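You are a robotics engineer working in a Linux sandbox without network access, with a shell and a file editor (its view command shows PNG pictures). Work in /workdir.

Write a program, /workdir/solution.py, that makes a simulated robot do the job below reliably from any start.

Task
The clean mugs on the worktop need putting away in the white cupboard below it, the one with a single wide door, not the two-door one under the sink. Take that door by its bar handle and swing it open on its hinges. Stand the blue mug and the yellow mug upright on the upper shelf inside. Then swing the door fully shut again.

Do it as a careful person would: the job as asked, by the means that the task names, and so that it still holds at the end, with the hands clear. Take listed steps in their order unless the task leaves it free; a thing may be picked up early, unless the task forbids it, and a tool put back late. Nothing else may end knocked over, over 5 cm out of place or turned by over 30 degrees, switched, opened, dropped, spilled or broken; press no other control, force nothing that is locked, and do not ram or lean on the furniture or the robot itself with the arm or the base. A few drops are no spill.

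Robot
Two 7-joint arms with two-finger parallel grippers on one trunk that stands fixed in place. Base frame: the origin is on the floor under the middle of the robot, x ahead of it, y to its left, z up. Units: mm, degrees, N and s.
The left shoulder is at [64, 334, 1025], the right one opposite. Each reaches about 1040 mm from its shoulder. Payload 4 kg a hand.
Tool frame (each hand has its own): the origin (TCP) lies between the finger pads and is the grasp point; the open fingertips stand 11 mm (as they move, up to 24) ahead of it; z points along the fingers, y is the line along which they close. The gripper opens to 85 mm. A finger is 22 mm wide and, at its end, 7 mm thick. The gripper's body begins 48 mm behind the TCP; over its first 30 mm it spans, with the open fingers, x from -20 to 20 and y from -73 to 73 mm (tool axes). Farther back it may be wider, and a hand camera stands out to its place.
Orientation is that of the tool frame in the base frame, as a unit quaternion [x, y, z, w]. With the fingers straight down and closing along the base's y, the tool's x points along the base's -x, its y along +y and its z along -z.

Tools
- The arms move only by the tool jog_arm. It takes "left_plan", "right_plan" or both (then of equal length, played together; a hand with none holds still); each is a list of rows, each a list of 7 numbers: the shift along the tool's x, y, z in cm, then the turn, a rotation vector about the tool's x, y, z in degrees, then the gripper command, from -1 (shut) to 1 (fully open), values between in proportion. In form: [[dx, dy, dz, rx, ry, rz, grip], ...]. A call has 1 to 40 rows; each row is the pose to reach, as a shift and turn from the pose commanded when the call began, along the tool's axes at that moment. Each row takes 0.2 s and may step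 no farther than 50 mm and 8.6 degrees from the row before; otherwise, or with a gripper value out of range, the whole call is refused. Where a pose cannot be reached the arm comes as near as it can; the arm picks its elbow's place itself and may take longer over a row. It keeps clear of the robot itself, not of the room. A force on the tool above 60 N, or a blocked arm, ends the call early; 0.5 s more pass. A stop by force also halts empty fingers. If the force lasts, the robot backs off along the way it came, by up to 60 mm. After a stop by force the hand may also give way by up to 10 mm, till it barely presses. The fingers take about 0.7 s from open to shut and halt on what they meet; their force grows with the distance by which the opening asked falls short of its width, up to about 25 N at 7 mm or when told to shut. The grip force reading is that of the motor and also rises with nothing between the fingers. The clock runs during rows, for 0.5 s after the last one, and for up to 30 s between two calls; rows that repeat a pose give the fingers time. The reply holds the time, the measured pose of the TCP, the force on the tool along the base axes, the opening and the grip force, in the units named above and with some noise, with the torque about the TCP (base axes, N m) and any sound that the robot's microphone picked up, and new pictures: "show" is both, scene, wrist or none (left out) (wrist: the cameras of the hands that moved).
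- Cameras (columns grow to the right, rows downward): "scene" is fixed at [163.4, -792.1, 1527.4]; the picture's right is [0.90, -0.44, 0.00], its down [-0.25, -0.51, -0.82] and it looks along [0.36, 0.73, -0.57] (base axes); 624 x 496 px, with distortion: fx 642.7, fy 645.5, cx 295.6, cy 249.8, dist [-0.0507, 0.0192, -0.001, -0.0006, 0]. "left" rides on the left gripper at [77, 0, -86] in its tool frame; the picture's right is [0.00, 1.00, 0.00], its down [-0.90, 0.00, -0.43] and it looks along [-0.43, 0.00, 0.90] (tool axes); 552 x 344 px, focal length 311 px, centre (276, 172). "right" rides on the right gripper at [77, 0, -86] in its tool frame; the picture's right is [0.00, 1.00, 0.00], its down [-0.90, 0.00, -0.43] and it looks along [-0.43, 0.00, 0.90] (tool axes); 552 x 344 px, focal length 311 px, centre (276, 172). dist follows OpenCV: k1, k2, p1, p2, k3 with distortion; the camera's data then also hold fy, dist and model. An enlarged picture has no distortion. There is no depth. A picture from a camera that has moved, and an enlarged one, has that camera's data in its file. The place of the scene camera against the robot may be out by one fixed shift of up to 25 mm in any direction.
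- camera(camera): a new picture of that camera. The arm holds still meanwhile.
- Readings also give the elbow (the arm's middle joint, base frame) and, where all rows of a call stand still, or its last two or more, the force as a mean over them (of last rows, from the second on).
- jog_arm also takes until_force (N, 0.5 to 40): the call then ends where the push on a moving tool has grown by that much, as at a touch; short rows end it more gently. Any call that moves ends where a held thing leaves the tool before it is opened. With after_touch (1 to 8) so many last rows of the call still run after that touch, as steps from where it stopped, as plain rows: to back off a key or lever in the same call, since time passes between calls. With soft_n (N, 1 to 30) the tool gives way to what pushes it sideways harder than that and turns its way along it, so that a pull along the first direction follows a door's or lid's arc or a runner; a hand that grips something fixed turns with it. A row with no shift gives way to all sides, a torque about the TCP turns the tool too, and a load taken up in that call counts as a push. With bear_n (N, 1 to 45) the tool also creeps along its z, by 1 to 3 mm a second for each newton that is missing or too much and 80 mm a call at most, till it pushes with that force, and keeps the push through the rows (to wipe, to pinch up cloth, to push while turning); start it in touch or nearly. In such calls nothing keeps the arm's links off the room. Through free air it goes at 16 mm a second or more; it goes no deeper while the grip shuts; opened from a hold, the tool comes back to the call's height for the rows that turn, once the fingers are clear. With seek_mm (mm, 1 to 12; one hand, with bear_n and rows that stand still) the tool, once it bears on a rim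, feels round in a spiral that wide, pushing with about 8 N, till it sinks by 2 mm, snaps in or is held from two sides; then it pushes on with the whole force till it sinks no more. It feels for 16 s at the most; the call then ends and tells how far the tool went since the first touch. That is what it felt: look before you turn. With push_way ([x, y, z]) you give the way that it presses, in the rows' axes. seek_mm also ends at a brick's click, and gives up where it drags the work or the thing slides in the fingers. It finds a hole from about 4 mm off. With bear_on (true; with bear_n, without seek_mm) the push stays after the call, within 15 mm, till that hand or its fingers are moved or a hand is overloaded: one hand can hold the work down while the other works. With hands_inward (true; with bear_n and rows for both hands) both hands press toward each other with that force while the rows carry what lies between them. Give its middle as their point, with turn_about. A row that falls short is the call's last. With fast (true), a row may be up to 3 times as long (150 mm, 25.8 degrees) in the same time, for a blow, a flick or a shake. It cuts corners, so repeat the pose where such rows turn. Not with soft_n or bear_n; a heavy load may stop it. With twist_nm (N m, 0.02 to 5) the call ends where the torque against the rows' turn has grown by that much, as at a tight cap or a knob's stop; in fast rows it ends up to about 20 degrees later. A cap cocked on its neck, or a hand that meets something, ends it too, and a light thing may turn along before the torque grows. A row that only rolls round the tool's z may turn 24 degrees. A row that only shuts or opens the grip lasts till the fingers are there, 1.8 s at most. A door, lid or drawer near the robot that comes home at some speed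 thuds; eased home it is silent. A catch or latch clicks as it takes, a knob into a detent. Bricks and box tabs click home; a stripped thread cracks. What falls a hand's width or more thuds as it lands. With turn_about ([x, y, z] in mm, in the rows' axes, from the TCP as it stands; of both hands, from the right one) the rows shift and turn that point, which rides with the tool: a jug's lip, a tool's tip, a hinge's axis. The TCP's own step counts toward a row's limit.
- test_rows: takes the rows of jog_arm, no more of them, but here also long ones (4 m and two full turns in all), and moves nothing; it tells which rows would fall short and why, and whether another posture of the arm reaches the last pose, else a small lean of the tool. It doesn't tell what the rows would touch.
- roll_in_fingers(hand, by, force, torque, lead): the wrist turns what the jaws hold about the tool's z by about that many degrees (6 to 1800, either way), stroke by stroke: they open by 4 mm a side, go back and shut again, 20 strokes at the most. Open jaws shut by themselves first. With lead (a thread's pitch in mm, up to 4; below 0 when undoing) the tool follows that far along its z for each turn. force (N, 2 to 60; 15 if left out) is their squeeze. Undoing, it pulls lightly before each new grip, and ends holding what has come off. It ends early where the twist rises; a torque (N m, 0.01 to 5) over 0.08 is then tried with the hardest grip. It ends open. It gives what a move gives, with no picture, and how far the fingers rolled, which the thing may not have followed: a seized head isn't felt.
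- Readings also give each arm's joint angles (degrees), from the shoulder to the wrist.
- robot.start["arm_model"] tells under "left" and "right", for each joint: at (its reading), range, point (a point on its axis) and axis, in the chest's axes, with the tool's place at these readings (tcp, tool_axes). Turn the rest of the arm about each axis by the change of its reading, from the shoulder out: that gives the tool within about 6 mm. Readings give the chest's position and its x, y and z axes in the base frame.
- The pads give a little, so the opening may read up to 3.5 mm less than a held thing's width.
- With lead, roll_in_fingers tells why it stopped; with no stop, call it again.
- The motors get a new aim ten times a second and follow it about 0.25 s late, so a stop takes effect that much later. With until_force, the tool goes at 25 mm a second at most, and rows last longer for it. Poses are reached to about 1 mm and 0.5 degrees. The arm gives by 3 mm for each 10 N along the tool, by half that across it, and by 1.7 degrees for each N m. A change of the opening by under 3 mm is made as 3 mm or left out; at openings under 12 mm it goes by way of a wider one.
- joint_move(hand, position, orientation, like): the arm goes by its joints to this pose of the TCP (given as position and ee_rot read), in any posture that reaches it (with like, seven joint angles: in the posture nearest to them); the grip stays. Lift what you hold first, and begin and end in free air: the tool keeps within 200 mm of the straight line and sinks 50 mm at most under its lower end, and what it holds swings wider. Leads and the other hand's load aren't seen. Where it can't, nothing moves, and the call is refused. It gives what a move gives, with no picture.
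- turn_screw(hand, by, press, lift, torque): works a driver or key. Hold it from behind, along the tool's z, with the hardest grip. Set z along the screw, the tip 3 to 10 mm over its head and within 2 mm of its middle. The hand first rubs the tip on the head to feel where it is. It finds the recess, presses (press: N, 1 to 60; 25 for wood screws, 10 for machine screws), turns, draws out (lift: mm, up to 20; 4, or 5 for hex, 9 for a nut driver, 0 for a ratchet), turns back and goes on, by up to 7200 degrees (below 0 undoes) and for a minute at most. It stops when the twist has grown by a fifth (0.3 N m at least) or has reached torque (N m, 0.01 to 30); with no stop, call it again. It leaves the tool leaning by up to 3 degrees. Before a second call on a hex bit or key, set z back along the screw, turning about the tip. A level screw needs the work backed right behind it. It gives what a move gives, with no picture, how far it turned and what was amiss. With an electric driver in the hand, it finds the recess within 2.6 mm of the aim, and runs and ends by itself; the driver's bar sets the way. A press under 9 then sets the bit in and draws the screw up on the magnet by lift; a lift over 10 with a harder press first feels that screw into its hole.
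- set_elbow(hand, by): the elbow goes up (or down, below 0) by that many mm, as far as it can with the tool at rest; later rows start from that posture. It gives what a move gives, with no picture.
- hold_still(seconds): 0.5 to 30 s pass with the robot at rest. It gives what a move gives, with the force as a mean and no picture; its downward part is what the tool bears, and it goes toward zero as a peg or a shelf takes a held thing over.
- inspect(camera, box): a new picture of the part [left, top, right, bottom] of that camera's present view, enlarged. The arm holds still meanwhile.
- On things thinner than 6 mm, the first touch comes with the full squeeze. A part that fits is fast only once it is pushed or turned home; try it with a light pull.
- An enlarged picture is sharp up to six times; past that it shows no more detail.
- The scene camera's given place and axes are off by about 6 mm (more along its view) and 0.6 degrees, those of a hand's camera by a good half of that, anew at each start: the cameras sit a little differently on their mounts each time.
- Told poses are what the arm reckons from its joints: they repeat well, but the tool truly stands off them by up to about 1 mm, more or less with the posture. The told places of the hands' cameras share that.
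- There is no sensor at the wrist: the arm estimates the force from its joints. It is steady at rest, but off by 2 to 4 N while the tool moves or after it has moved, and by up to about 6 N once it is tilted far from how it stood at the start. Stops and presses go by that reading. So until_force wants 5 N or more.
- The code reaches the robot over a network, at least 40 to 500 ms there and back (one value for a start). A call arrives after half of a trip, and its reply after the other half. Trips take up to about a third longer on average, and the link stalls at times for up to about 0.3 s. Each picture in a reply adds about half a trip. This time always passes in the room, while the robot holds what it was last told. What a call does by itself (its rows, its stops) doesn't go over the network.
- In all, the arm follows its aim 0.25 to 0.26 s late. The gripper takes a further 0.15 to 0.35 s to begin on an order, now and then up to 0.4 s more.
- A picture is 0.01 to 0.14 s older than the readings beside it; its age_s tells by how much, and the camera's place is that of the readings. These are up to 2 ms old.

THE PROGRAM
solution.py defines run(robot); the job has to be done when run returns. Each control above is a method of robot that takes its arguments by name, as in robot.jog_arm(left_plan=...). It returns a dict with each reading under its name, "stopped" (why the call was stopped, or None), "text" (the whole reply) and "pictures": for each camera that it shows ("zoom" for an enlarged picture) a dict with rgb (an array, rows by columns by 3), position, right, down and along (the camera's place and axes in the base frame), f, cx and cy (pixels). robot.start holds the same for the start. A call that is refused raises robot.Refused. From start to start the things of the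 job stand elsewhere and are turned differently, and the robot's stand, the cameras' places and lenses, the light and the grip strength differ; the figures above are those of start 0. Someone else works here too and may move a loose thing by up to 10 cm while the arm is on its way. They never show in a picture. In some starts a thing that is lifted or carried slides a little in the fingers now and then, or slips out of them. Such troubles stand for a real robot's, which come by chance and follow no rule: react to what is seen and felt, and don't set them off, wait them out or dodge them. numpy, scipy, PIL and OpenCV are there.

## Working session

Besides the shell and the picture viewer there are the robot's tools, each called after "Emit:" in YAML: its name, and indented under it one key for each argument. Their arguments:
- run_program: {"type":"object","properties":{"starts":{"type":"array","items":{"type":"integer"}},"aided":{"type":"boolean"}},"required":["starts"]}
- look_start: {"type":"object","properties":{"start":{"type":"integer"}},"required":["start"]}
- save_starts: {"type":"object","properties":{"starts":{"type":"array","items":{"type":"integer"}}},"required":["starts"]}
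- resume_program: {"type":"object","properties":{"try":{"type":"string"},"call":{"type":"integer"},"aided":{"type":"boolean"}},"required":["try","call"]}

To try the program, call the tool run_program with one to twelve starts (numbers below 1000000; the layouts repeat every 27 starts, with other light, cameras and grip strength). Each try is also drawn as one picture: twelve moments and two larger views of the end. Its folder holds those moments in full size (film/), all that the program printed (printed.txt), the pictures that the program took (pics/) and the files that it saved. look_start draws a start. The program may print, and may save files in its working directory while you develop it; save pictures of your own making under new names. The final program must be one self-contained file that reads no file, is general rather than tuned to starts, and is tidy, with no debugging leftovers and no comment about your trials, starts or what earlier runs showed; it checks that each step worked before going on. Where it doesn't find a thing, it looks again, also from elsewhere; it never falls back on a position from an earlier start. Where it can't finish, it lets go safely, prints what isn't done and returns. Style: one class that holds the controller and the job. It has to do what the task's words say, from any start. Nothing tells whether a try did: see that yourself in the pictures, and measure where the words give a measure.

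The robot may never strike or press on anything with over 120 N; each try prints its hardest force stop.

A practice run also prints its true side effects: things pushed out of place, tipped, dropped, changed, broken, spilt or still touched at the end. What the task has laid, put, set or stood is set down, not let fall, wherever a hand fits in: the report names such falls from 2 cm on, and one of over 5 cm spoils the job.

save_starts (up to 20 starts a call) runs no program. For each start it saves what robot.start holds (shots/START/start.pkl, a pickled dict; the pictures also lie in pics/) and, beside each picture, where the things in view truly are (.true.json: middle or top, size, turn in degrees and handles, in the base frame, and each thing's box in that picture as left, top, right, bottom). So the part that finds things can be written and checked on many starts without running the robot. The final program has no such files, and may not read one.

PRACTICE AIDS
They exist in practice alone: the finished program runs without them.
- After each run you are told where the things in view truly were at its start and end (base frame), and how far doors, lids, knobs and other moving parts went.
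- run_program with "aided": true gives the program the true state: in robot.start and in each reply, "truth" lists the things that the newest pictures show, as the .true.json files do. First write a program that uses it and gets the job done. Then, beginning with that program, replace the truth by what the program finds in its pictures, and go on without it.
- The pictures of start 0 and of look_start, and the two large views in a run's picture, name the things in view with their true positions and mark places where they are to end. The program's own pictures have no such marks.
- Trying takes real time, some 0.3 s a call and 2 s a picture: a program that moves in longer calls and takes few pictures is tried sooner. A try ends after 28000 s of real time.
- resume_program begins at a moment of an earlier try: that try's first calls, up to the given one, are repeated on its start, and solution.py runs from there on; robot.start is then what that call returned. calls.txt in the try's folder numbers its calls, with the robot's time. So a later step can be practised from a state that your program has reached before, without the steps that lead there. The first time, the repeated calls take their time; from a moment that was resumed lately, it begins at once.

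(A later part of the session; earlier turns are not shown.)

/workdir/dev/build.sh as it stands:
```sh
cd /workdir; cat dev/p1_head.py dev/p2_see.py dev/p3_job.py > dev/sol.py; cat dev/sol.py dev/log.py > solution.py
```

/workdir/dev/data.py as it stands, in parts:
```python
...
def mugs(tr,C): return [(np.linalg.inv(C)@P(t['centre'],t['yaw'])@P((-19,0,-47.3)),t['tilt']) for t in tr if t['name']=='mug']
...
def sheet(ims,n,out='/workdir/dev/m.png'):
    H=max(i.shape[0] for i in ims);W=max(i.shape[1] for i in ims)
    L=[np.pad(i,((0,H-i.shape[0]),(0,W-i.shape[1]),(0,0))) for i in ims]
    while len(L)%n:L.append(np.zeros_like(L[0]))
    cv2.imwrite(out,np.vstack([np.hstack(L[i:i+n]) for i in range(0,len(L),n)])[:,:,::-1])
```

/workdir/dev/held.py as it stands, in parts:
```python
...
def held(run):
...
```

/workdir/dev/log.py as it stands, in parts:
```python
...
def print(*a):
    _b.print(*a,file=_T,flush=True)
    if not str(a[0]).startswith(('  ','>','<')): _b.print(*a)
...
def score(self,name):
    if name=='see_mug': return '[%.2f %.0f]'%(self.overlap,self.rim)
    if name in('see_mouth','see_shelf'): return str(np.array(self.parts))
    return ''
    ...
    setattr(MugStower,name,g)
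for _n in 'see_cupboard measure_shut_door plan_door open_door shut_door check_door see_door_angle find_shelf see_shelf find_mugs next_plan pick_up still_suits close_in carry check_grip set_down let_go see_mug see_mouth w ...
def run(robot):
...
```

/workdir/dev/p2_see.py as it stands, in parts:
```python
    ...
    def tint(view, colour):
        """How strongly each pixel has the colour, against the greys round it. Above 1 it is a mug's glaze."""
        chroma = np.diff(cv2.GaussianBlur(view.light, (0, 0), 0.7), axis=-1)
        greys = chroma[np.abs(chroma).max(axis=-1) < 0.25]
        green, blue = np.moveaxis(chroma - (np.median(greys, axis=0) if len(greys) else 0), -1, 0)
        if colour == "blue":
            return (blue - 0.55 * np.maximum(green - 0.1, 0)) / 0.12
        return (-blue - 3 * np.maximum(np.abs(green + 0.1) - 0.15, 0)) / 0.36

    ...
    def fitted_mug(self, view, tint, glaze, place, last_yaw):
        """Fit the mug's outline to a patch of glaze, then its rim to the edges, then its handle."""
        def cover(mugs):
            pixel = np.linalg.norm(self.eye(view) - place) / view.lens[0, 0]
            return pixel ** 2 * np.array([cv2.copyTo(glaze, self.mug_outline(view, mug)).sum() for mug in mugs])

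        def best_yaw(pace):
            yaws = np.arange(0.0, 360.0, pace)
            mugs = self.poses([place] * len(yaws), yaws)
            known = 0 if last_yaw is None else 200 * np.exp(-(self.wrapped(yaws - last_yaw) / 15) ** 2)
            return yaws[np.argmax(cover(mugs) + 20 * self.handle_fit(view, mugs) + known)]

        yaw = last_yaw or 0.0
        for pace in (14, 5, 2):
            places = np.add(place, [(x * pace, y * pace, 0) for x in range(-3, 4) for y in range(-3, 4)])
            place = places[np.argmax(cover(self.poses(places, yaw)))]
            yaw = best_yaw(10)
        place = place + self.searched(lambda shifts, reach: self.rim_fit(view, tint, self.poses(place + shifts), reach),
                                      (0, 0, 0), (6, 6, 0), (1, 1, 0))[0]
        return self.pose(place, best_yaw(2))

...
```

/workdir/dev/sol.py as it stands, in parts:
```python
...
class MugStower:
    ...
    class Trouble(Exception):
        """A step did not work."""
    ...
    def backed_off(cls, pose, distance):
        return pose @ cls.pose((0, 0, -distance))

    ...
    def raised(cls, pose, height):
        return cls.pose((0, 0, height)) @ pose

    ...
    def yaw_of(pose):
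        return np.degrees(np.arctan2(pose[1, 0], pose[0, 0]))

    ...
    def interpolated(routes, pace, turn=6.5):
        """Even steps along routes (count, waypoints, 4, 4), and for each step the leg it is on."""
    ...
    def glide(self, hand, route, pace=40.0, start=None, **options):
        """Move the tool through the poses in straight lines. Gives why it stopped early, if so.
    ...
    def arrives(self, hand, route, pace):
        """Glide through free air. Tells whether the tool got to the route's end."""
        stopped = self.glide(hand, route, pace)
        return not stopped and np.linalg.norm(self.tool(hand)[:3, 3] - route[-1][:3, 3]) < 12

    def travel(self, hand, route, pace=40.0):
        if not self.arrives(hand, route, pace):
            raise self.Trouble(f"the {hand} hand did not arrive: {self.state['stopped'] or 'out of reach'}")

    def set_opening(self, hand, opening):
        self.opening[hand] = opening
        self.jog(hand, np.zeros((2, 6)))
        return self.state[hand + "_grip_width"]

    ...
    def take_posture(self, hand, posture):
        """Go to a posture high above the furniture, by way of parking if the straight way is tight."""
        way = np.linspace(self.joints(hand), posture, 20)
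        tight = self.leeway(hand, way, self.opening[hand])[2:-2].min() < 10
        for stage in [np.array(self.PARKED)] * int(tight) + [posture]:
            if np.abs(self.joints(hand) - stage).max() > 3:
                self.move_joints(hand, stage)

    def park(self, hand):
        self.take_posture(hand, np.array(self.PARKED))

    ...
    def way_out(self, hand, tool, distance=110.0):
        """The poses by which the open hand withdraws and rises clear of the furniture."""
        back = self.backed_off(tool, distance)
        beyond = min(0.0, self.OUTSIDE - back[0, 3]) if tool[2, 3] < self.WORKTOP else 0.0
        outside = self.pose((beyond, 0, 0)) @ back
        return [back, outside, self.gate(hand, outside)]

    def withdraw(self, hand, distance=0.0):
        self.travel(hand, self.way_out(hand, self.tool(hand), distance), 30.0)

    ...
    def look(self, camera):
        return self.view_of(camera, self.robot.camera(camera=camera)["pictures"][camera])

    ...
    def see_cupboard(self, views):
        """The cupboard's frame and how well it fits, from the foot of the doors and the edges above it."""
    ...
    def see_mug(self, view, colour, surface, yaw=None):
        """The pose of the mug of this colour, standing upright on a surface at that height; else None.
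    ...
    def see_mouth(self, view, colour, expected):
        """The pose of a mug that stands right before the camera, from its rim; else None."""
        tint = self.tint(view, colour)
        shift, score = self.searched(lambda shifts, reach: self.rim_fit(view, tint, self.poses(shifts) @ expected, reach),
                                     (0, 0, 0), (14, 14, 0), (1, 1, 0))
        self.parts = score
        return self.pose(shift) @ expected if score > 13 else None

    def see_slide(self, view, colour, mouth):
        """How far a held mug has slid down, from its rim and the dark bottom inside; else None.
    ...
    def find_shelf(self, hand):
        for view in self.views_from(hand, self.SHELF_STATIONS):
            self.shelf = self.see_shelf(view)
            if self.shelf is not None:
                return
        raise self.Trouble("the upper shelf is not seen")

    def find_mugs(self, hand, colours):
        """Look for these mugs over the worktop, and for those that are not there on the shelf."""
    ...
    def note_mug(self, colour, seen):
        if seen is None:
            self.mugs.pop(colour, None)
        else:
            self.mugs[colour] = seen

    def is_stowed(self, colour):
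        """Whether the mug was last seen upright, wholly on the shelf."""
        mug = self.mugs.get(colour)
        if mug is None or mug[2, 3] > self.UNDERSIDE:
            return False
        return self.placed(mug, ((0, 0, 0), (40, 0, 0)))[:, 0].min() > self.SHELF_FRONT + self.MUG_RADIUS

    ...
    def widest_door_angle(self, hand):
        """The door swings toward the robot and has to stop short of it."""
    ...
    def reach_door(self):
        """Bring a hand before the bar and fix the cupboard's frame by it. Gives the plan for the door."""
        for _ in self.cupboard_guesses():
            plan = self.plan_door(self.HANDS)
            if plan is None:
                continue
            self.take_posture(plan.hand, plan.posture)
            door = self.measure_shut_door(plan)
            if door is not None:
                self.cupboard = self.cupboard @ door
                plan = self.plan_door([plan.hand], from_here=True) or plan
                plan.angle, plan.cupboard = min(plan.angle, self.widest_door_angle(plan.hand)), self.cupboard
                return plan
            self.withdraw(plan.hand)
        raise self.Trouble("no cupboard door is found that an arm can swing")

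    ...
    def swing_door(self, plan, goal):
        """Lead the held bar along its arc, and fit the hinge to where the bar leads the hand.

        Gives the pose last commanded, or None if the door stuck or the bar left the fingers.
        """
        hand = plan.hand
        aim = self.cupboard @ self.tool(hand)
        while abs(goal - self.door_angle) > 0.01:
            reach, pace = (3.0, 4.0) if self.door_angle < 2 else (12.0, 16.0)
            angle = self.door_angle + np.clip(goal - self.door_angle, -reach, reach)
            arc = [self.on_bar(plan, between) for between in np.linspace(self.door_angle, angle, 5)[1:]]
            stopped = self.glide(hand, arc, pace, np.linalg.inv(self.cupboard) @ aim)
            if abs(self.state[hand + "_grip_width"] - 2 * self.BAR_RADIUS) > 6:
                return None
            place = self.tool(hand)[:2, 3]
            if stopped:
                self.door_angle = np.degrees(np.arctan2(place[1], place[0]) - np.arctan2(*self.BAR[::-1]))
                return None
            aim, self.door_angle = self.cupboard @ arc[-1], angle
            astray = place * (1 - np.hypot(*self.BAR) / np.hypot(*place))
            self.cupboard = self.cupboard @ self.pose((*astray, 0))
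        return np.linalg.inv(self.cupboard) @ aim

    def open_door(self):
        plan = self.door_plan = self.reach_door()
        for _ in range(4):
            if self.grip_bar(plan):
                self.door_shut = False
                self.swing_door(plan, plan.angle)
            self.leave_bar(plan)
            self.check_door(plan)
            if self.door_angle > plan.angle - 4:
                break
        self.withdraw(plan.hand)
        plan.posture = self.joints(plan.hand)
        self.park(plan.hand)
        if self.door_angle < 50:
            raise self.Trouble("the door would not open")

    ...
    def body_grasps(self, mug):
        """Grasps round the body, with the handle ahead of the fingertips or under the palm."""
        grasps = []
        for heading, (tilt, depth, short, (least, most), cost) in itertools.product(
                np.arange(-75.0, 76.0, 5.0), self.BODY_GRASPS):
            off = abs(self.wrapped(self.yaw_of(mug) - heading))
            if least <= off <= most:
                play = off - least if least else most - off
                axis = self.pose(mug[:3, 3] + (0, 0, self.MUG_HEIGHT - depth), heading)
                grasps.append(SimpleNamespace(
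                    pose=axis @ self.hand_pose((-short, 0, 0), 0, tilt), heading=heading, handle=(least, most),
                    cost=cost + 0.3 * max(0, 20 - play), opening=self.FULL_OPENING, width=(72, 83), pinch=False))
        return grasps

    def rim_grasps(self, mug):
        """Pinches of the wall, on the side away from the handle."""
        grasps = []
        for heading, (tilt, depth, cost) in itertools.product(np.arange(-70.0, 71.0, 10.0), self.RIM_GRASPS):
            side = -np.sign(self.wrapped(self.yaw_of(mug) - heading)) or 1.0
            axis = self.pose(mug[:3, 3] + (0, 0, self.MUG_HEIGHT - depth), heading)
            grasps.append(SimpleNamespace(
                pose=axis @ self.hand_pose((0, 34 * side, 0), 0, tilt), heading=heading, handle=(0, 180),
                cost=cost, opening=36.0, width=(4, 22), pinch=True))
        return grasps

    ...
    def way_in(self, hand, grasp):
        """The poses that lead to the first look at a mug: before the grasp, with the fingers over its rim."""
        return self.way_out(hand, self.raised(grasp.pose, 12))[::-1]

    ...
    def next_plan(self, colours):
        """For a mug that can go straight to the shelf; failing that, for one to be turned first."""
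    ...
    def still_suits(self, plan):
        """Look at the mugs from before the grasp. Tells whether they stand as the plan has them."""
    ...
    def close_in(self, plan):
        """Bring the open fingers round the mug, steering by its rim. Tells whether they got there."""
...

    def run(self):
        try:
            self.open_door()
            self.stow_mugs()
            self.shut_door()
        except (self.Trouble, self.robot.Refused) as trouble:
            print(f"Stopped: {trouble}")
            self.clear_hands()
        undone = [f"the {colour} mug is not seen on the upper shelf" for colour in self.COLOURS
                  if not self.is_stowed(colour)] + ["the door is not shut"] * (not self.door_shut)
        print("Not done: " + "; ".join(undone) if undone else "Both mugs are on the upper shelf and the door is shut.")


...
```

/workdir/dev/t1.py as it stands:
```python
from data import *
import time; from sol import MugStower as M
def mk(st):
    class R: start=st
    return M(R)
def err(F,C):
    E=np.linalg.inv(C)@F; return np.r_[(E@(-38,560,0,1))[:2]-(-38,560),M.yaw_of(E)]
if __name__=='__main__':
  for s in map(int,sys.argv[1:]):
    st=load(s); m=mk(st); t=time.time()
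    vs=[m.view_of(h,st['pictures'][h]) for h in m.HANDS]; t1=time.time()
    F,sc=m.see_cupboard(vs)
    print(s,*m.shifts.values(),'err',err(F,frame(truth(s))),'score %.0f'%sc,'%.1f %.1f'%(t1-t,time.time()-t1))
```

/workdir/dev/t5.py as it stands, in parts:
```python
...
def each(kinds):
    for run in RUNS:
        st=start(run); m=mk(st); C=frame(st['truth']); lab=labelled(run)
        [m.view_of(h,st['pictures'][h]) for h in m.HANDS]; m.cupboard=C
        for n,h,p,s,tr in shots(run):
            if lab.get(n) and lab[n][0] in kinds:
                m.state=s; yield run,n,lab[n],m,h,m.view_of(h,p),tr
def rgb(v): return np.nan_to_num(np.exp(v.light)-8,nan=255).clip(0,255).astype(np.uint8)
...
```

View /workdir/dev/m.png

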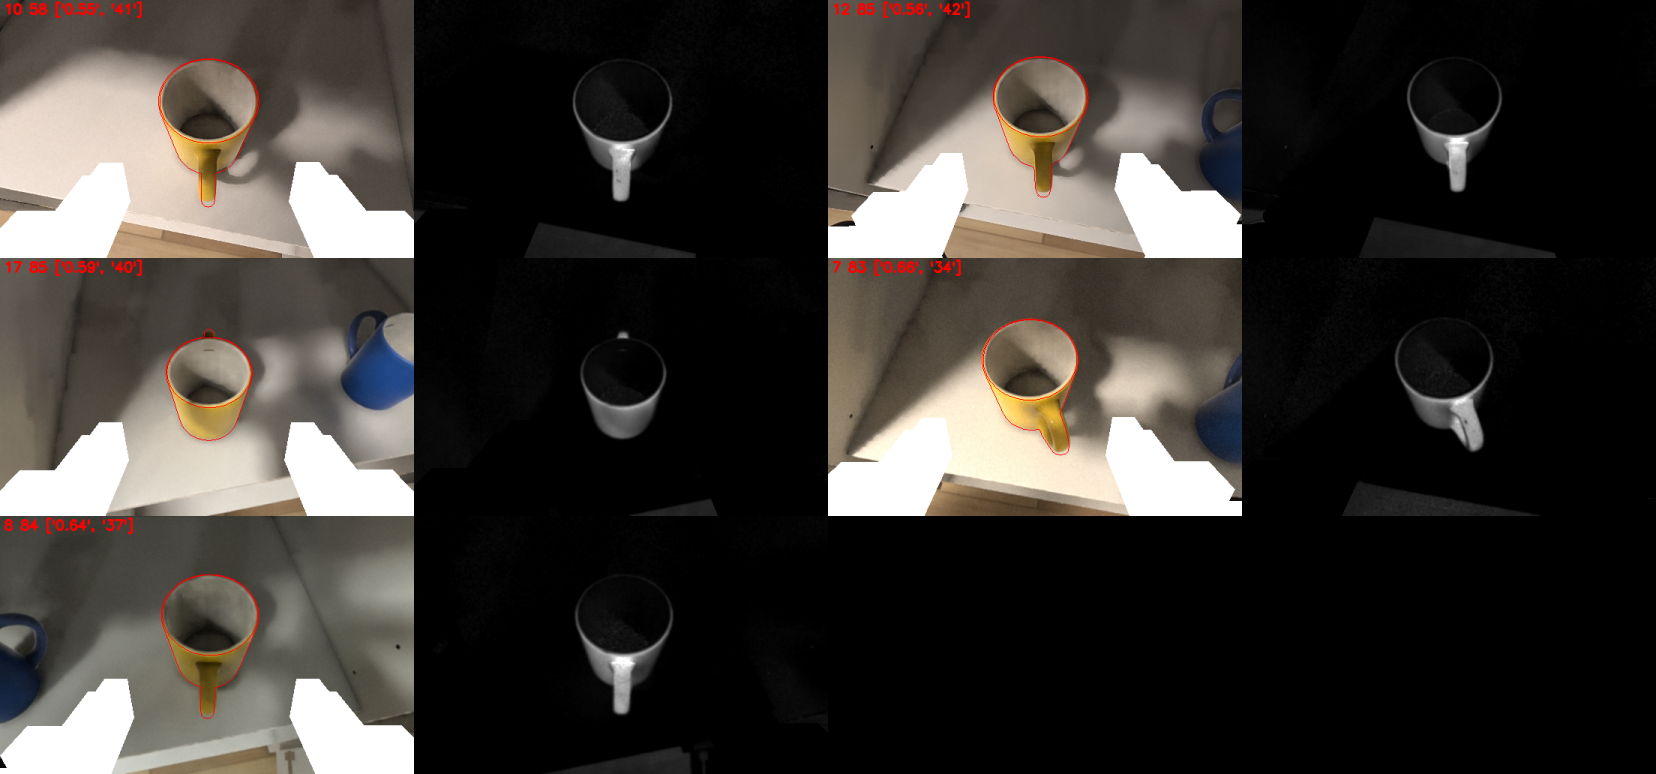

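```bash
cd /workdir/dev; python - <<'EOF'
s=open('p2_see.py').read()
s=s.replace("0.15, 0)) / 0.45","0.15, 0)) / 0.36").replace("(0, 0, 0), (3, 3, 0), (1, 1, 0))[0]","(0, 0, 0), (6, 6, 0), (1, 1, 0))[0]")
open('p2_see.py','w').write(s)
EOF
sh build.sh; sed -i 's/R.append(e)$/R.append(np.r_[e,m.overlap*100,m.rim])/; s/print(len(R),np.std(R,0))/print(len(R),np.std(R,0),np.min(R,0))/' t18.py; (OMP_NUM_THREADS=1 python t18.py 009_start{6,7,8,9,10} > /tmp/o1.txt & OMP_NUM_THREADS=1 python t18.py 009_start{11,12,14,16,17} >/tmp/o2.txt; wait); cat /tmp/o1.txt /tmp/o2.txt | grep -v door; python t6.py m; grep -n "def close_in" -A75 p3_job.py | head -5
```

```text
009_start8 37 ['yellow'] False true [114.   91.7 909.7] -142 err [-5.3  2.6 12. ]
30 [2.4 1.6 2.7 6.2 5.1] [-7.  -2.7 -3.  65.4 27. ]
009_start14 30 ['blue'] True true [153.2 225.1 909.7] 28 err [ 1.8  0.6 14. ]
35 [1.9 1.9 3.  5.9 6.4] [-4.7 -7.2 -4.  70.4 19.6]
007_start1 30 yellow survey [-8.7  4.   0. ] 0.82 31
007_start1 58 yellow survey [-9.1  5.6  0. ] 0.81 32
007_start1 77 yellow survey [-7.   1.2  3. ] 0.79 33
008_start3 58 yellow survey [-6.4  4.8 -0. ] 0.79 35
008_start8 29 yellow survey [-6.6  0.3  2. ] 0.76 31
008_start13 38 yellow survey [-3.4  6.  -2. ] 0.71 36
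008_start15 62 yellow far [nan nan nan] 0.28 5
survey 32 [-2.3  1.1  0.7 80.6 36.2  2.7] [2.8 2.7 2.4 3.9 5.6 1.3] [-9.1 -3.4 -4.  71.1 23.8  1.3] [ 1.6  6.   7.  87.7 46.5  8.2]
far 25 [-0.4 -0.1  0.2 83.8 37.5  2. ] [ 1.3  1.5  1.4 12.4  8.6  0.7] [-4.6 -3.3 -2.  27.7  4.6  1.4] [ 1.8  2.7  3.  93.2 46.2  3.5]
shelf 17 [-0.5 -0.4  0.2 82.9 40.5  1.7] [1.6 1.  1.4 7.8 3.8 0.5] [-3.5 -2.4 -3.  64.2 33.7  1.2] [ 2.2  1.2  3.  92.5 46.4  3.1]
369:    def close_in(self, plan):
370-        """Bring the open fingers round the mug, steering by its rim. Tells whether they got there."""
371-        hand, colour = plan.hand, plan.colour
372-        for distance, pace in ((60, 15.0), (0, 8.0), (0, 4.0)):
373-            mug = self.mugs[colour]
```

View /workdir/dev/m.png

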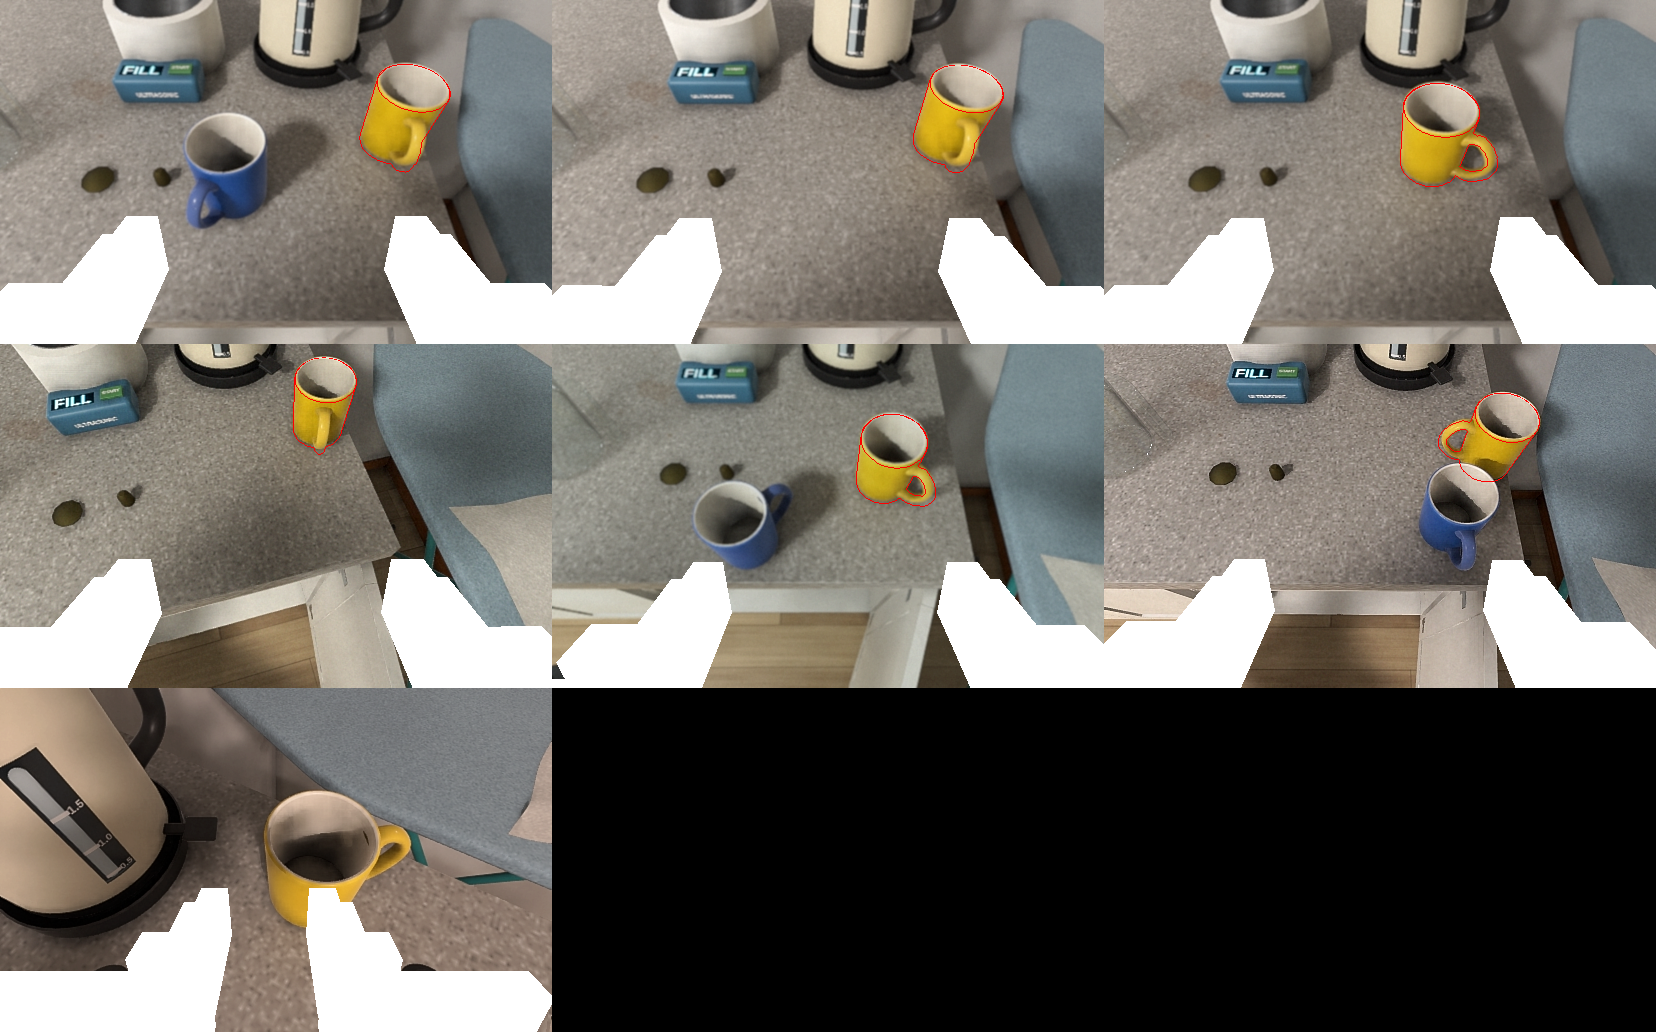

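```bash
cd /workdir/dev; cat > t20.py <<'EOF'
from t5 import *
for run,n,lab,m,h,v,tr in each(('see_mug',)):
    if (run,n)==('008_start15',62):
        T=m.tint(v,'yellow'); im=rgb(v); im2=np.dstack([np.nan_to_num(T*80).clip(0,255).astype(np.uint8)]*3); im2[T>1,0]=255
        ch=np.diff(v.light,axis=-1); g=ch[np.abs(ch).max(-1)<.25]; print(np.median(g,0)*100,len(g),np.nanmedian(ch.reshape(-1,2),0)*100, ch[200,290]*100, ch[100,130]*100, ch[300,400]*100)
        sheet([im,im2],2)
EOF
python t20.py
```

```text
[-13.5  -9.9] 145597 [-13.6 -10.1] [ -25.9 -126.2] [-16.3 -19.4] [nan nan]
```

View /workdir/dev/m.png

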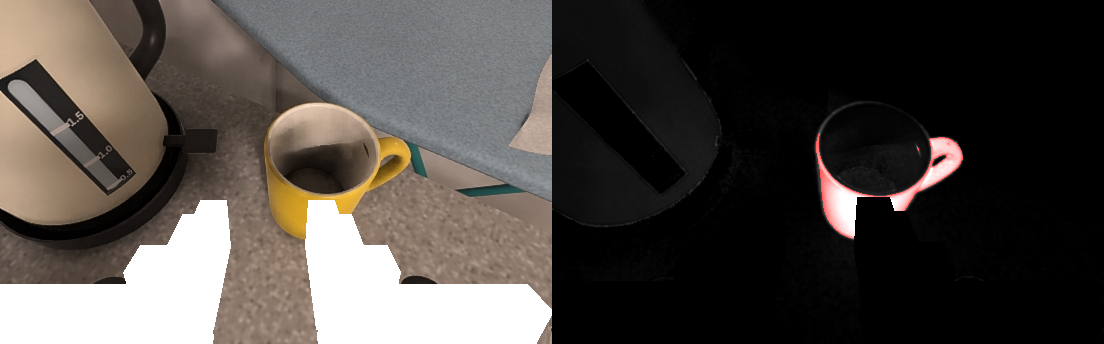

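```bash
cd /workdir/dev; python - <<'EOF'
s=open('p3_job.py').read()
a=s.index('    def close_in'); b=s.index('    def run(self)')
s=s[:a]+'''    def close_in(self, plan):
        """Bring the open fingers round the mug, steering by its rim. Tells whether they got there."""
        hand, colour = plan.hand, plan.colour
        self.opening[hand] = plan.grasp.opening
        for distance, pace in ((60, 15.0), (0, 8.0), (0, 4.0)):
            mug = self.mugs[colour]
            grasp = self.pose(mug[:3, 3] - plan.mug[:3, 3]) @ plan.grasp.pose
            stopped = self.glide(hand, [self.backed_off(grasp, distance)], pace, until_force=10)
            seen = None if stopped else self.see_mouth(self.look(hand), colour, mug)
            self.note_mug(colour, seen)
            if seen is None:
                return False
            if distance == 0 and np.linalg.norm(seen[:3, 3] - mug[:3, 3]) < 5:
                return True
        return False

    def pick_up(self, plan):
        """Approach the mug, looking again on the way, and grip it. Tells whether it is held."""
        hand, grasp = plan.hand, plan.grasp
        self.take_posture(hand, plan.posture)
        self.opening[hand] = self.FULL_OPENING
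        way = self.way_in(hand, grasp)
        self.travel(hand, way[1:], 25.0)
        if self.still_suits(plan) and self.close_in(plan):
            if grasp.width[0] < self.set_opening(hand, 0.0) < grasp.width[1]:
                tool, plan.slide = self.tool(hand), 0.0
                plan.mouth = np.linalg.inv(tool) @ self.pose(
                    self.mugs[plan.colour][:3, 3] + (0, 0, self.MUG_HEIGHT), grasp.heading)
                plan.mouth[1, 3] = 0.0          # the fingers centre it
                plan.route[0] = self.raised(tool @ plan.grip, plan.route[0][2, 3] - plan.mug[2, 3])
                return True
            self.set_opening(hand, grasp.opening)
            self.note_mug(plan.colour, None)
        self.travel(hand, way[::-1], 20.0)
        return False

    def holds(self, plan):
        return self.opening[plan.hand] == 0 and self.state[plan.hand + "_grip_width"] > plan.grasp.width[0]

    def check_grip(self, plan):
        """Look at the mug in the hand, and note how far it has slid down since it was gripped."""
        if self.holds(plan) and not plan.grasp.pinch:
            slide = self.see_slide(self.look(plan.hand), plan.colour, self.tool(plan.hand) @ plan.mouth)
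            plan.slide = plan.slide if slide is None else slide

    def surface_under(self, mug):
        """The height of the worktop or shelf under a mug at this pose; None if it is over neither."""
        surface, front = ((self.WORKTOP, -self.OVERHANG) if mug[2, 3] > self.UNDERSIDE
                          else (self.shelf, self.SHELF_FRONT))
        return surface if mug[0, 3] > front + 15 else None

    def move_mug(self, plan, goal):
        """Take the held mug to a pose, higher if it has slid far. Tells whether it is there and still held."""
        spare = 12.0 if goal[2, 3] > self.UNDERSIDE else 22.0
        tool = self.raised(goal, max(0.0, plan.slide - spare)) @ np.linalg.inv(plan.grip)
        return self.holds(plan) and self.arrives(plan.hand, [tool], 25.0) and self.holds(plan)

    def carry(self, plan):
        """Take the held mug along its route and set it down.

        It is put back if it meets something, or if it slides far before it is on its way down.
        """
        route, passed = plan.route[:-1], []
        leg = self.interpolated(np.array([route[:2]]), 5.0)[0][0]
        if leg[0, 0, 3] > 45 and leg[-1, 0, 3] < 0 and leg[0, 2, 3] < self.WORKTOP + self.MUG_HEIGHT:
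            route.insert(1, leg[np.argmax(leg[:, 0, 3] < 20)])      # a last look before it leaves the worktop
        for waypoint in route:
            if not self.move_mug(plan, waypoint):
                break
            passed.append(waypoint)
            self.check_grip(plan)
            if plan.slide > min(20, plan.grasp.depth) and waypoint[2, 3] > self.UNDERSIDE:
                break
        else:
            if self.set_down(plan, plan.route[-1]):
                return
        self.put_back(plan, passed or route[:1])

    def put_back(self, plan, passed):
        """Go back through the poses passed to the last one over the surface the mug came from, and set it down."""
        surface = plan.mug[2, 3]
        last = max(index for index, pose in enumerate(passed) if index == 0 or self.surface_under(pose) == surface)
        if np.linalg.norm((self.tool(plan.hand) @ plan.grip - passed[last])[:2, 3]) > 15:
            for pose in passed[last:][::-1]:
                self.move_mug(plan, pose)
        self.set_down(plan, self.raised(passed[last], surface - passed[last][2, 3]))

    def set_down(self, plan, goal):
        """Lower the held mug until the surface bears it. Tells whether it does."""
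        below = self.raised(goal, -18) @ np.linalg.inv(plan.grip)
        for _ in range(3):
            if not (self.holds(plan) and self.glide(plan.hand, [below], 5.0, until_force=8) and self.holds(plan)):
                return False
            self.check_grip(plan)
            if (self.tool(plan.hand) @ plan.grip)[2, 3] - plan.slide < goal[2, 3] + 12:
                return True
        return False

    def let_go(self, plan):
        """Open the fingers, withdraw, and see where the mug stands."""
        hand, tool = plan.hand, self.tool(plan.hand)
        mug = tool @ plan.grip
        surface = self.surface_under(mug)
        if self.holds(plan) and (surface is None or mug[2, 3] > surface + 50):
            raise self.Trouble(f"the {plan.colour} mug cannot be set down")
        self.set_opening(hand, plan.grasp.opening)
        self.note_mug(plan.colour, None)
        if surface is None:
            self.withdraw(hand)
            return
        if surface == self.shelf:
            tool = self.raised(tool, surface - mug[2, 3])       # the way out as it was rehearsed
        back, *onward = self.way_out(hand, tool)
        self.travel(hand, [back], 12.0)
        if plan.grasp.pinch:
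            self.set_opening(hand, self.FULL_OPENING)
        self.note_mug(plan.colour, self.see_mug(self.look(hand), plan.colour, surface, self.yaw_of(mug)))
        self.travel(hand, onward, 30.0)

    def stow_mugs(self):
        hand = self.HANDS[self.door_plan.hand == "left"]
        self.find_shelf(hand)
        wanted = list(self.COLOURS)
        for _ in range(14):
            if not set(wanted) <= set(self.mugs):
                self.find_mugs(hand, wanted)
            self.park(hand)
            wanted = [colour for colour in wanted if colour in self.mugs and not self.is_stowed(colour)]
            plan = self.next_plan(wanted)
            if plan is None:
                return
            hand = plan.hand
            try:
                if self.pick_up(plan):
                    self.carry(plan)
                    self.let_go(plan)
            except self.Trouble:
                if self.holds(plan):
                    raise
                self.note_mug(plan.colour, None)
                self.feel_way_out(hand)
        self.park(hand)

    # ---------------------------------------------------------------- the job

    def feel_way_out(self, hand):
        """After a mishap: withdraw slowly from wherever the hand is, and stop at a touch."""
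        tool = self.tool(hand)
        if any(self.glide(hand, self.way_out(hand, self.tool(hand), distance), 5.0, until_force=15) is None
               for distance in (60.0 if tool[0, 3] > self.OUTSIDE / 2 else 0.0, 0.0)):
            return
        raise self.Trouble(f"the {hand} hand is caught")

    def clear_hands(self):
        """After a failure: let go of the bar and lift the hands away. A mug that hangs in one is not dropped."""
        for hand in self.HANDS:
            width = self.state[hand + "_grip_width"]
            if self.opening[hand] == 0 and width > self.MUG_RADIUS:
                print(f"The {hand} hand still holds a mug.")
            elif self.tool(hand)[2, 3] < self.WORKTOP + 200:
                try:
                    self.set_opening(hand, max(width, self.BAR_OPENING))
                    self.feel_way_out(hand)
                except (self.Trouble, self.robot.Refused) as trouble:
                    print(f"The {hand} hand is not clear: {trouble}")

'''+s[b:]
s=s.replace("cost=cost + 0.3 * max(0, 20 - play), opening=self.FULL_OPENING, width=(72, 83), pinch=False))",
 "depth=depth, cost=cost + 0.3 * max(0, 20 - play), opening=self.FULL_OPENING, width=(72, 84),\n                    pinch=False))")
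s=s.replace("cost=cost, opening=36.0, width=(4, 22), pinch=True))","depth=depth, cost=cost, opening=36.0, width=(4, 22), pinch=True))")
s=s.replace('''            reach, pace = (3.0, 4.0) if self.door_angle < 2 else (12.0, 16.0)
''','''            reach, pace = (3.0, 4.0) if self.door_angle < 2 else (12.0, 16.0)
''')
s=s.replace('''            self.cupboard = self.cupboard @ self.pose((*astray, 0))
''','''            self.cupboard = self.cupboard @ self.pose((*astray, 0))
            goal = min(goal, max(self.widest_door_angle(hand), self.door_angle))
''')
s=s.replace('''            if self.door_angle > plan.angle - 4:
                break
''','''            if self.door_angle > min(plan.angle, self.widest_door_angle(plan.hand)) - 4:
                break
''')
s=s.replace('''                plan.angle, plan.cupboard = min(plan.angle, self.widest_door_angle(plan.hand)), self.cupboard
''','''                plan.cupboard = self.cupboard
''')
open('p3_job.py','w').write(s)
s=open('log.py').read()
s=s.replace("'see_mouth','see_shelf'","'see_mouth','see_shelf','see_slide','see_door_angle'").replace("carry check_grip set_down","carry see_slide put_back feel_way_out set_down")
open('log.py','w').write(s)
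EOF
sh build.sh; python -m pyflakes sol.py 2>/dev/null; python -c "import sol"; cat > sum.sh <<'EOF'
for d in /workdir/runs/$1*; do echo "== ${d##*/}"; grep -E '^< (see_slide|pick_up|still_suits|next_plan|check_door|see_shelf|see_cupboard|set_down|grip_bar F)|^> (put_back|feel_way|find_mugs)|left the tool|heard|leant|blocked|limit|REFUSED|^[A-Z]' $d/trace.txt | sed -E 's/^< see_slide (-?[0-9]+|None).*/g\1/; s/^< next_plan hand=(.)[a-z]* colour=(.).*room=([0-9]+).*heading=([-0-9]+).*opening=([0-9]+).*gcost=([0-9]+).*goal=\[ *([0-9]+). +([0-9]+). +([0-9]+).*/PLAN \1 \2 room\3 h\4 o\5 c\6 to\7,\8,\9/; s/^< pick_up (.).*/pick\1/; s/^< still_suits (.).*/suit\1/; s/^< set_down (.).*/set\1/; s/^ +([0-9]+) j[a-z]+ .*\] (.{0,60}).*/[\1 \2]/; s/^< see_cupboard.* ([0-9]+)\..*/cup\1/; s/^< check_door (.).*door (.*)/door\1 \2/; s/^< see_shelf ([0-9]+|None).* ([0-9]+)\..*/shelf\1(\2)/; s/^[<>] //; s/Both mugs.*/DONE/; s/find_mugs.*/find/' | tr '\n' ' ' | sed 's/PLAN/\n  PLAN/g'; echo; done
EOF
```

```text
(no output)
```

Emit:
run_program:
  starts: [9,14,16,17,15,1,13,2,3,5]
  aided: true

```text
start 9: the program ran to its end; ended at 296 s after 107 calls; force stops 0; side effects: none; picture: runs/010_start9/film.png
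truly, at the start (base frame, mm): laundry counter cupboard door middle [777.0, -60.0, 510.0], turned to 0.0 degrees (shut 0.0, open 94.0); mug middle [788.0, -58.0, 957.0], turned 116.0 degrees; mug middle [928.0, -310.0, 957.0], turned -140.0 degrees
truly, at the end (base frame, mm): laundry counter cupboard door middle [777.0, -60.0, 510.0], turned to -0.0 degrees (shut 0.0, open 94.0); iron heat dial middle [290.0, -665.0, 958.0], turned to 0.0 degrees (shut 0.0, open 270.0); iron middle [290.0, -650.0, 955.0], turned -90.0 degrees
truly, parts that move: laundry counter cupboard door turns from 0 (shut) to 94 (open) degrees: 0 at the start, 0 to 79.1 on the way, -0 at the end; ultrasonic cleaner start key slides from 0 (shut) to 2 (open) mm: -0 at the start, -0 to -0 on the way, -0 at the end; right laundry counter sink cupboard door turns from 0 (shut) to 94 (open) degrees: 0 at the start, 0 to 0 on the way, 0 at the end; kettle switch turns from 0 (shut) to 14 (open) degrees: 0 at the start, 0 to 0 on the way, 0 at the end; kettle lid turns from 0 (shut) to 82 (open) degrees: -0 at the start, -0 to -0 on the way, -0 at the end; iron heat dial turns from 0 (shut) to 270 (open) degrees: 0 at the start, 0 to 0 on the way, 0 at the end
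Both mugs are on the upper shelf and the door is shut.

start 14: the program ran to its end; ended at 281 s after 105 calls; force stops 0; side effects: none; picture: runs/010_start14/film.png
truly, at the start (base frame, mm): laundry counter cupboard door middle [727.0, -60.0, 510.0], turned to 0.0 degrees (shut 0.0, open 94.0); mug middle [888.0, -124.0, 957.0], turned 28.0 degrees; mug middle [735.0, -135.0, 957.0], turned 126.0 degrees
truly, at the end (base frame, mm): laundry counter cupboard door middle [727.0, -60.0, 510.0], turned to -0.0 degrees (shut 0.0, open 94.0); iron heat dial middle [240.0, -665.0, 958.0], turned to 0.0 degrees (shut 0.0, open 270.0); iron middle [240.0, -650.0, 955.0], turned -90.0 degrees
truly, parts that move: laundry counter cupboard door turns from 0 (shut) to 94 (open) degrees: 0 at the start, 0 to 64.1 on the way, -0 at the end; iron heat dial turns from 0 (shut) to 270 (open) degrees: 0 at the start, 0 to 0 on the way, 0 at the end; ultrasonic cleaner start key slides from 0 (shut) to 2 (open) mm: -0 at the start, -0 to -0 on the way, -0 at the end; right laundry counter sink cupboard door turns from 0 (shut) to 94 (open) degrees: 0 at the start, 0 to 0 on the way, 0 at the end; kettle switch turns from 0 (shut) to 14 (open) degrees: 0 at the start, 0 to 0 on the way, 0 at the end; kettle lid turns from 0 (shut) to 82 (open) degrees: -0 at the start, -0 to -0 on the way, -0 at the end
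Both mugs are on the upper shelf and the door is shut.

start 16: the program ran to its end; ended at 302 s after 122 calls; force stops 0; side effects: mug tipped; mug was dropped, not set down; picture: runs/010_start16/film.png
truly, at the start (base frame, mm): laundry counter cupboard door middle [777.0, -60.0, 510.0], turned to 0.0 degrees (shut 0.0, open 94.0); mug middle [784.0, -139.0, 957.0], turned -150.0 degrees; mug middle [874.0, -331.0, 957.0], turned 15.0 degrees
truly, at the end (base frame, mm): laundry counter cupboard door middle [777.0, -60.0, 510.0], turned to 0.0 degrees (shut 0.0, open 94.0); mug middle [285.0, -133.0, 31.0], turned 48.0 degrees; iron heat dial middle [290.0, -665.0, 958.0], turned to 0.0 degrees (shut 0.0, open 270.0); iron middle [290.0, -650.0, 955.0], turned -90.0 degrees
truly, parts that move: laundry counter cupboard door turns from 0 (shut) to 94 (open) degrees: 0 at the start, 0 to 80 on the way, 0 at the end; ultrasonic cleaner start key slides from 0 (shut) to 2 (open) mm: -0 at the start, -0 to -0 on the way, -0 at the end; right laundry counter sink cupboard door turns from 0 (shut) to 94 (open) degrees: 0 at the start, 0 to 0 on the way, 0 at the end; kettle switch turns from 0 (shut) to 14 (open) degrees: 0 at the start, 0 to 0 on the way, 0 at the end; kettle lid turns from 0 (shut) to 82 (open) degrees: -0 at the start, -0 to -0 on the way, -0 at the end; iron heat dial turns from 0 (shut) to 270 (open) degrees: 0 at the start, 0 to 0 on the way, 0 at the end
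REFUSED 60 joint_move it found no way there; nothing moved
Not done: the blue mug is not seen on the upper shelf

start 17: the program ran to its end; ended at 299 s after 124 calls; force stops 0; side effects: none; picture: runs/010_start17/film.png
truly, at the start (base frame, mm): laundry counter cupboard door middle [662.0, 154.0, 510.0], turned to 0.0 degrees (shut 0.0, open 94.0); mug middle [795.0, 170.0, 957.0], turned 60.0 degrees; mug middle [891.0, 4.0, 957.0], turned 46.0 degrees; measuring jug middle [592.0, 437.0, 982.0], turned -45.0 degrees; brooch middle [670.0, 303.0, 916.0], turned -135.0 degrees; thimble middle [727.0, 246.0, 921.0], turned -135.0 degrees
truly, at the end (base frame, mm): laundry counter cupboard door middle [662.0, 154.0, 510.0], turned to -0.0 degrees (shut 0.0, open 94.0); mug middle [849.0, 159.0, 567.0], turned 61.0 degrees; laundry counter cupboard top shelf top [866.0, 357.0, 520.0], turned -45.0 degrees; measuring jug middle [592.0, 437.0, 982.0], turned -45.0 degrees
truly, parts that move: laundry counter cupboard door turns from 0 (shut) to 94 (open) degrees: 0 at the start, 0 to 83.4 on the way, -0 at the end; ultrasonic cleaner start key slides from 0 (shut) to 2 (open) mm: -0 at the start, -0 to -0 on the way, -0 at the end; right laundry counter sink cupboard door turns from 0 (shut) to 94 (open) degrees: 0 at the start, 0 to 0 on the way, 0 at the end; kettle switch turns from 0 (shut) to 14 (open) degrees: 0 at the start, 0 to 0 on the way, 0 at the end
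Both mugs are on the upper shelf and the door is shut.

start 15: the program ran to its end; ended at 307 s after 130 calls; force stops 0; side effects: none; picture: runs/010_start15/film.png
truly, at the start (base frame, mm): laundry counter cupboard door middle [662.0, 83.0, 510.0], turned to 0.0 degrees (shut 0.0, open 94.0); mug middle [797.0, 115.0, 957.0], turned -102.0 degrees; mug middle [946.0, 13.0, 957.0], turned -95.0 degrees; measuring jug middle [593.0, 366.0, 982.0], turned -45.0 degrees
truly, at the end (base frame, mm): laundry counter cupboard door middle [662.0, 83.0, 510.0], turned to -0.0 degrees (shut 0.0, open 94.0); mug middle [823.0, 63.0, 567.0], turned -137.0 degrees; laundry counter cupboard top shelf top [866.0, 286.0, 520.0], turned -45.0 degrees; mug middle [693.0, 242.0, 567.0], turned 29.0 degrees; measuring jug middle [593.0, 366.0, 982.0], turned -45.0 degrees
truly, parts that move: laundry counter cupboard door turns from 0 (shut) to 94 (open) degrees: 0 at the start, 0 to 83.1 on the way, -0 at the end; ultrasonic cleaner start key slides from 0 (shut) to 2 (open) mm: -0 at the start, -0 to -0 on the way, -0 at the end; right laundry counter sink cupboard door turns from 0 (shut) to 94 (open) degrees: 0 at the start, 0 to 0 on the way, 0 at the end; iron heat dial turns from 0 (shut) to 270 (open) degrees: 0 at the start, 0 to 0 on the way, 0 at the end; kettle switch turns from 0 (shut) to 14 (open) degrees: 0 at the start, 0 to 0 on the way, 0 at the end; kettle lid turns from 0 (shut) to 82 (open) degrees: -0 at the start, -0 to -0 on the way, -0 at the end
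Both mugs are on the upper shelf and the door is shut.

start 1: the program ran to its end; ended at 287 s after 110 calls; force stops 0; side effects: none; picture: runs/010_start1/film.png
truly, at the start (base frame, mm): laundry counter cupboard door middle [662.0, 295.0, 510.0], turned to 0.0 degrees (shut 0.0, open 94.0); mug middle [762.0, 305.0, 957.0], turned -158.0 degrees; mug middle [969.0, 215.0, 957.0], turned -139.0 degrees; measuring jug middle [592.0, 579.0, 982.0], turned -45.0 degrees; brooch middle [670.0, 444.0, 916.0], turned -135.0 degrees; thimble middle [727.0, 388.0, 921.0], turned -135.0 degrees
truly, at the end (base frame, mm): laundry counter cupboard door middle [662.0, 295.0, 510.0], turned to -0.0 degrees (shut 0.0, open 94.0); mug middle [822.0, 277.0, 567.0], turned -143.0 degrees; laundry counter cupboard top shelf top [866.0, 498.0, 520.0], turned -45.0 degrees; mug middle [725.0, 376.0, 567.0], turned -103.0 degrees; measuring jug middle [592.0, 579.0, 982.0], turned -45.0 degrees
truly, parts that move: laundry counter cupboard door turns from 0 (shut) to 94 (open) degrees: 0 at the start, 0 to 83.1 on the way, -0 at the end; ultrasonic cleaner start key slides from 0 (shut) to 2 (open) mm: -0 at the start, -0 to -0 on the way, -0 at the end; right laundry counter sink cupboard door turns from 0 (shut) to 94 (open) degrees: 0 at the start, 0 to 0 on the way, 0 at the end; kettle switch turns from 0 (shut) to 14 (open) degrees: 0 at the start, 0 to 0 on the way, 0 at the end; kettle lid turns from 0 (shut) to 82 (open) degrees: -0 at the start, -0 to -0 on the way, -0 at the end
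Both mugs are on the upper shelf and the door is shut.

start 13: the program ran to its end; ended at 284 s after 107 calls; force stops 0; side effects: none; picture: runs/010_start13/film.png
truly, at the start (base frame, mm): laundry counter cupboard door middle [662.0, 295.0, 510.0], turned to 0.0 degrees (shut 0.0, open 94.0); mug middle [861.0, 96.0, 957.0], turned -135.0 degrees; mug middle [954.0, 203.0, 957.0], turned 139.0 degrees; measuring jug middle [592.0, 579.0, 982.0], turned -45.0 degrees; brooch middle [670.0, 444.0, 916.0], turned -135.0 degrees; thimble middle [727.0, 388.0, 921.0], turned -135.0 degrees
truly, at the end (base frame, mm): laundry counter cupboard door middle [662.0, 295.0, 510.0], turned to -0.0 degrees (shut 0.0, open 94.0); mug middle [824.0, 273.0, 567.0], turned -128.0 degrees; laundry counter cupboard top shelf top [866.0, 498.0, 520.0], turned -45.0 degrees; mug middle [717.0, 380.0, 567.0], turned -131.0 degrees; measuring jug middle [592.0, 579.0, 982.0], turned -45.0 degrees
truly, parts that move: laundry counter cupboard door turns from 0 (shut) to 94 (open) degrees: 0 at the start, 0 to 82.7 on the way, -0 at the end; ultrasonic cleaner start key slides from 0 (shut) to 2 (open) mm: -0 at the start, -0 to -0 on the way, -0 at the end; right laundry counter sink cupboard door turns from 0 (shut) to 94 (open) degrees: 0 at the start, 0 to 0 on the way, 0 at the end; kettle switch turns from 0 (shut) to 14 (open) degrees: 0 at the start, 0 to 0 on the way, 0 at the end; kettle lid turns from 0 (shut) to 82 (open) degrees: -0 at the start, -0 to -0 on the way, -0 at the end
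Both mugs are on the upper shelf and the door is shut.

start 2: the program ran to its end; ended at 283 s after 108 calls; force stops 0; side effects: none; picture: runs/010_start2/film.png
truly, at the start (base frame, mm): laundry counter cupboard door middle [727.0, -10.0, 510.0], turned to 0.0 degrees (shut 0.0, open 94.0); mug middle [742.0, -124.0, 957.0], turned -161.0 degrees; mug middle [894.0, -147.0, 957.0], turned -99.0 degrees
truly, at the end (base frame, mm): laundry counter cupboard door middle [727.0, -10.0, 510.0], turned to 0.0 degrees (shut 0.0, open 94.0); iron heat dial middle [240.0, -615.0, 958.0], turned to 0.0 degrees (shut 0.0, open 270.0); iron middle [240.0, -600.0, 955.0], turned -90.0 degrees
truly, parts that move: laundry counter cupboard door turns from 0 (shut) to 94 (open) degrees: 0 at the start, 0 to 63.1 on the way, 0 at the end; ultrasonic cleaner start key slides from 0 (shut) to 2 (open) mm: -0 at the start, -0 to -0 on the way, -0 at the end; right laundry counter sink cupboard door turns from 0 (shut) to 94 (open) degrees: 0 at the start, 0 to 0 on the way, 0 at the end; kettle switch turns from 0 (shut) to 14 (open) degrees: 0 at the start, 0 to 0 on the way, 0 at the end; kettle lid turns from 0 (shut) to 82 (open) degrees: -0 at the start, -0 to -0 on the way, -0 at the end; iron heat dial turns from 0 (shut) to 270 (open) degrees: 0 at the start, 0 to 0 on the way, 0 at the end
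Both mugs are on the upper shelf and the door is shut.

start 3: the program ran to its end; ended at 281 s after 109 calls; force stops 0; side effects: none; picture: runs/010_start3/film.png
truly, at the start (base frame, mm): laundry counter cupboard door middle [662.0, 224.0, 510.0], turned to 0.0 degrees (shut 0.0, open 94.0); mug middle [846.0, 275.0, 957.0], turned -27.0 degrees; mug middle [960.0, 141.0, 957.0], turned -153.0 degrees; measuring jug middle [592.0, 508.0, 982.0], turned -45.0 degrees; brooch middle [670.0, 373.0, 916.0], turned -135.0 degrees
truly, at the end (base frame, mm): laundry counter cupboard door middle [662.0, 224.0, 510.0], turned to -0.0 degrees (shut 0.0, open 94.0); mug middle [853.0, 217.0, 567.0], turned 9.0 degrees; laundry counter cupboard top shelf top [866.0, 428.0, 520.0], turned -45.0 degrees; mug middle [726.0, 305.0, 567.0], turned -103.0 degrees; measuring jug middle [592.0, 508.0, 982.0], turned -45.0 degrees
truly, parts that move: laundry counter cupboard door turns from 0 (shut) to 94 (open) degrees: 0 at the start, 0 to 82.9 on the way, -0 at the end; ultrasonic cleaner start key slides from 0 (shut) to 2 (open) mm: -0 at the start, -0 to -0 on the way, -0 at the end; right laundry counter sink cupboard door turns from 0 (shut) to 94 (open) degrees: 0 at the start, 0 to 0 on the way, 0 at the end; kettle lid turns from 0 (shut) to 82 (open) degrees: -0 at the start, -0 to -0 on the way, -0 at the end; kettle switch turns from 0 (shut) to 14 (open) degrees: 0 at the start, 0 to 0 on the way, 0 at the end
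Both mugs are on the upper shelf and the door is shut.

start 5: the program ran to its end; ended at 319 s after 107 calls; force stops 0; side effects: none; picture: runs/010_start5/film.png
truly, at the start (base frame, mm): laundry counter cupboard door middle [777.0, -110.0, 510.0], turned to 0.0 degrees (shut 0.0, open 94.0); mug middle [810.0, -242.0, 957.0], turned -85.0 degrees; mug middle [838.0, -372.0, 957.0], turned -4.0 degrees
truly, at the end (base frame, mm): laundry counter cupboard door middle [777.0, -110.0, 510.0], turned to -0.0 degrees (shut 0.0, open 94.0); iron heat dial middle [290.0, -715.0, 958.0], turned to 0.0 degrees (shut 0.0, open 270.0)
truly, parts that move: laundry counter cupboard door turns from 0 (shut) to 94 (open) degrees: 0 at the start, 0 to 80.2 on the way, -0 at the end; right laundry counter sink cupboard door turns from 0 (shut) to 94 (open) degrees: 0 at the start, 0 to 0 on the way, 0 at the end; ultrasonic cleaner start key slides from 0 (shut) to 2 (open) mm: -0 at the start, -0 to -0 on the way, -0 at the end; kettle switch turns from 0 (shut) to 14 (open) degrees: 0 at the start, 0 to 0 on the way, 0 at the end; iron heat dial turns from 0 (shut) to 270 (open) degrees: 0 at the start, 0 to 0 on the way, 0 at the end
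Both mugs are on the upper shelf and the door is shut.
```

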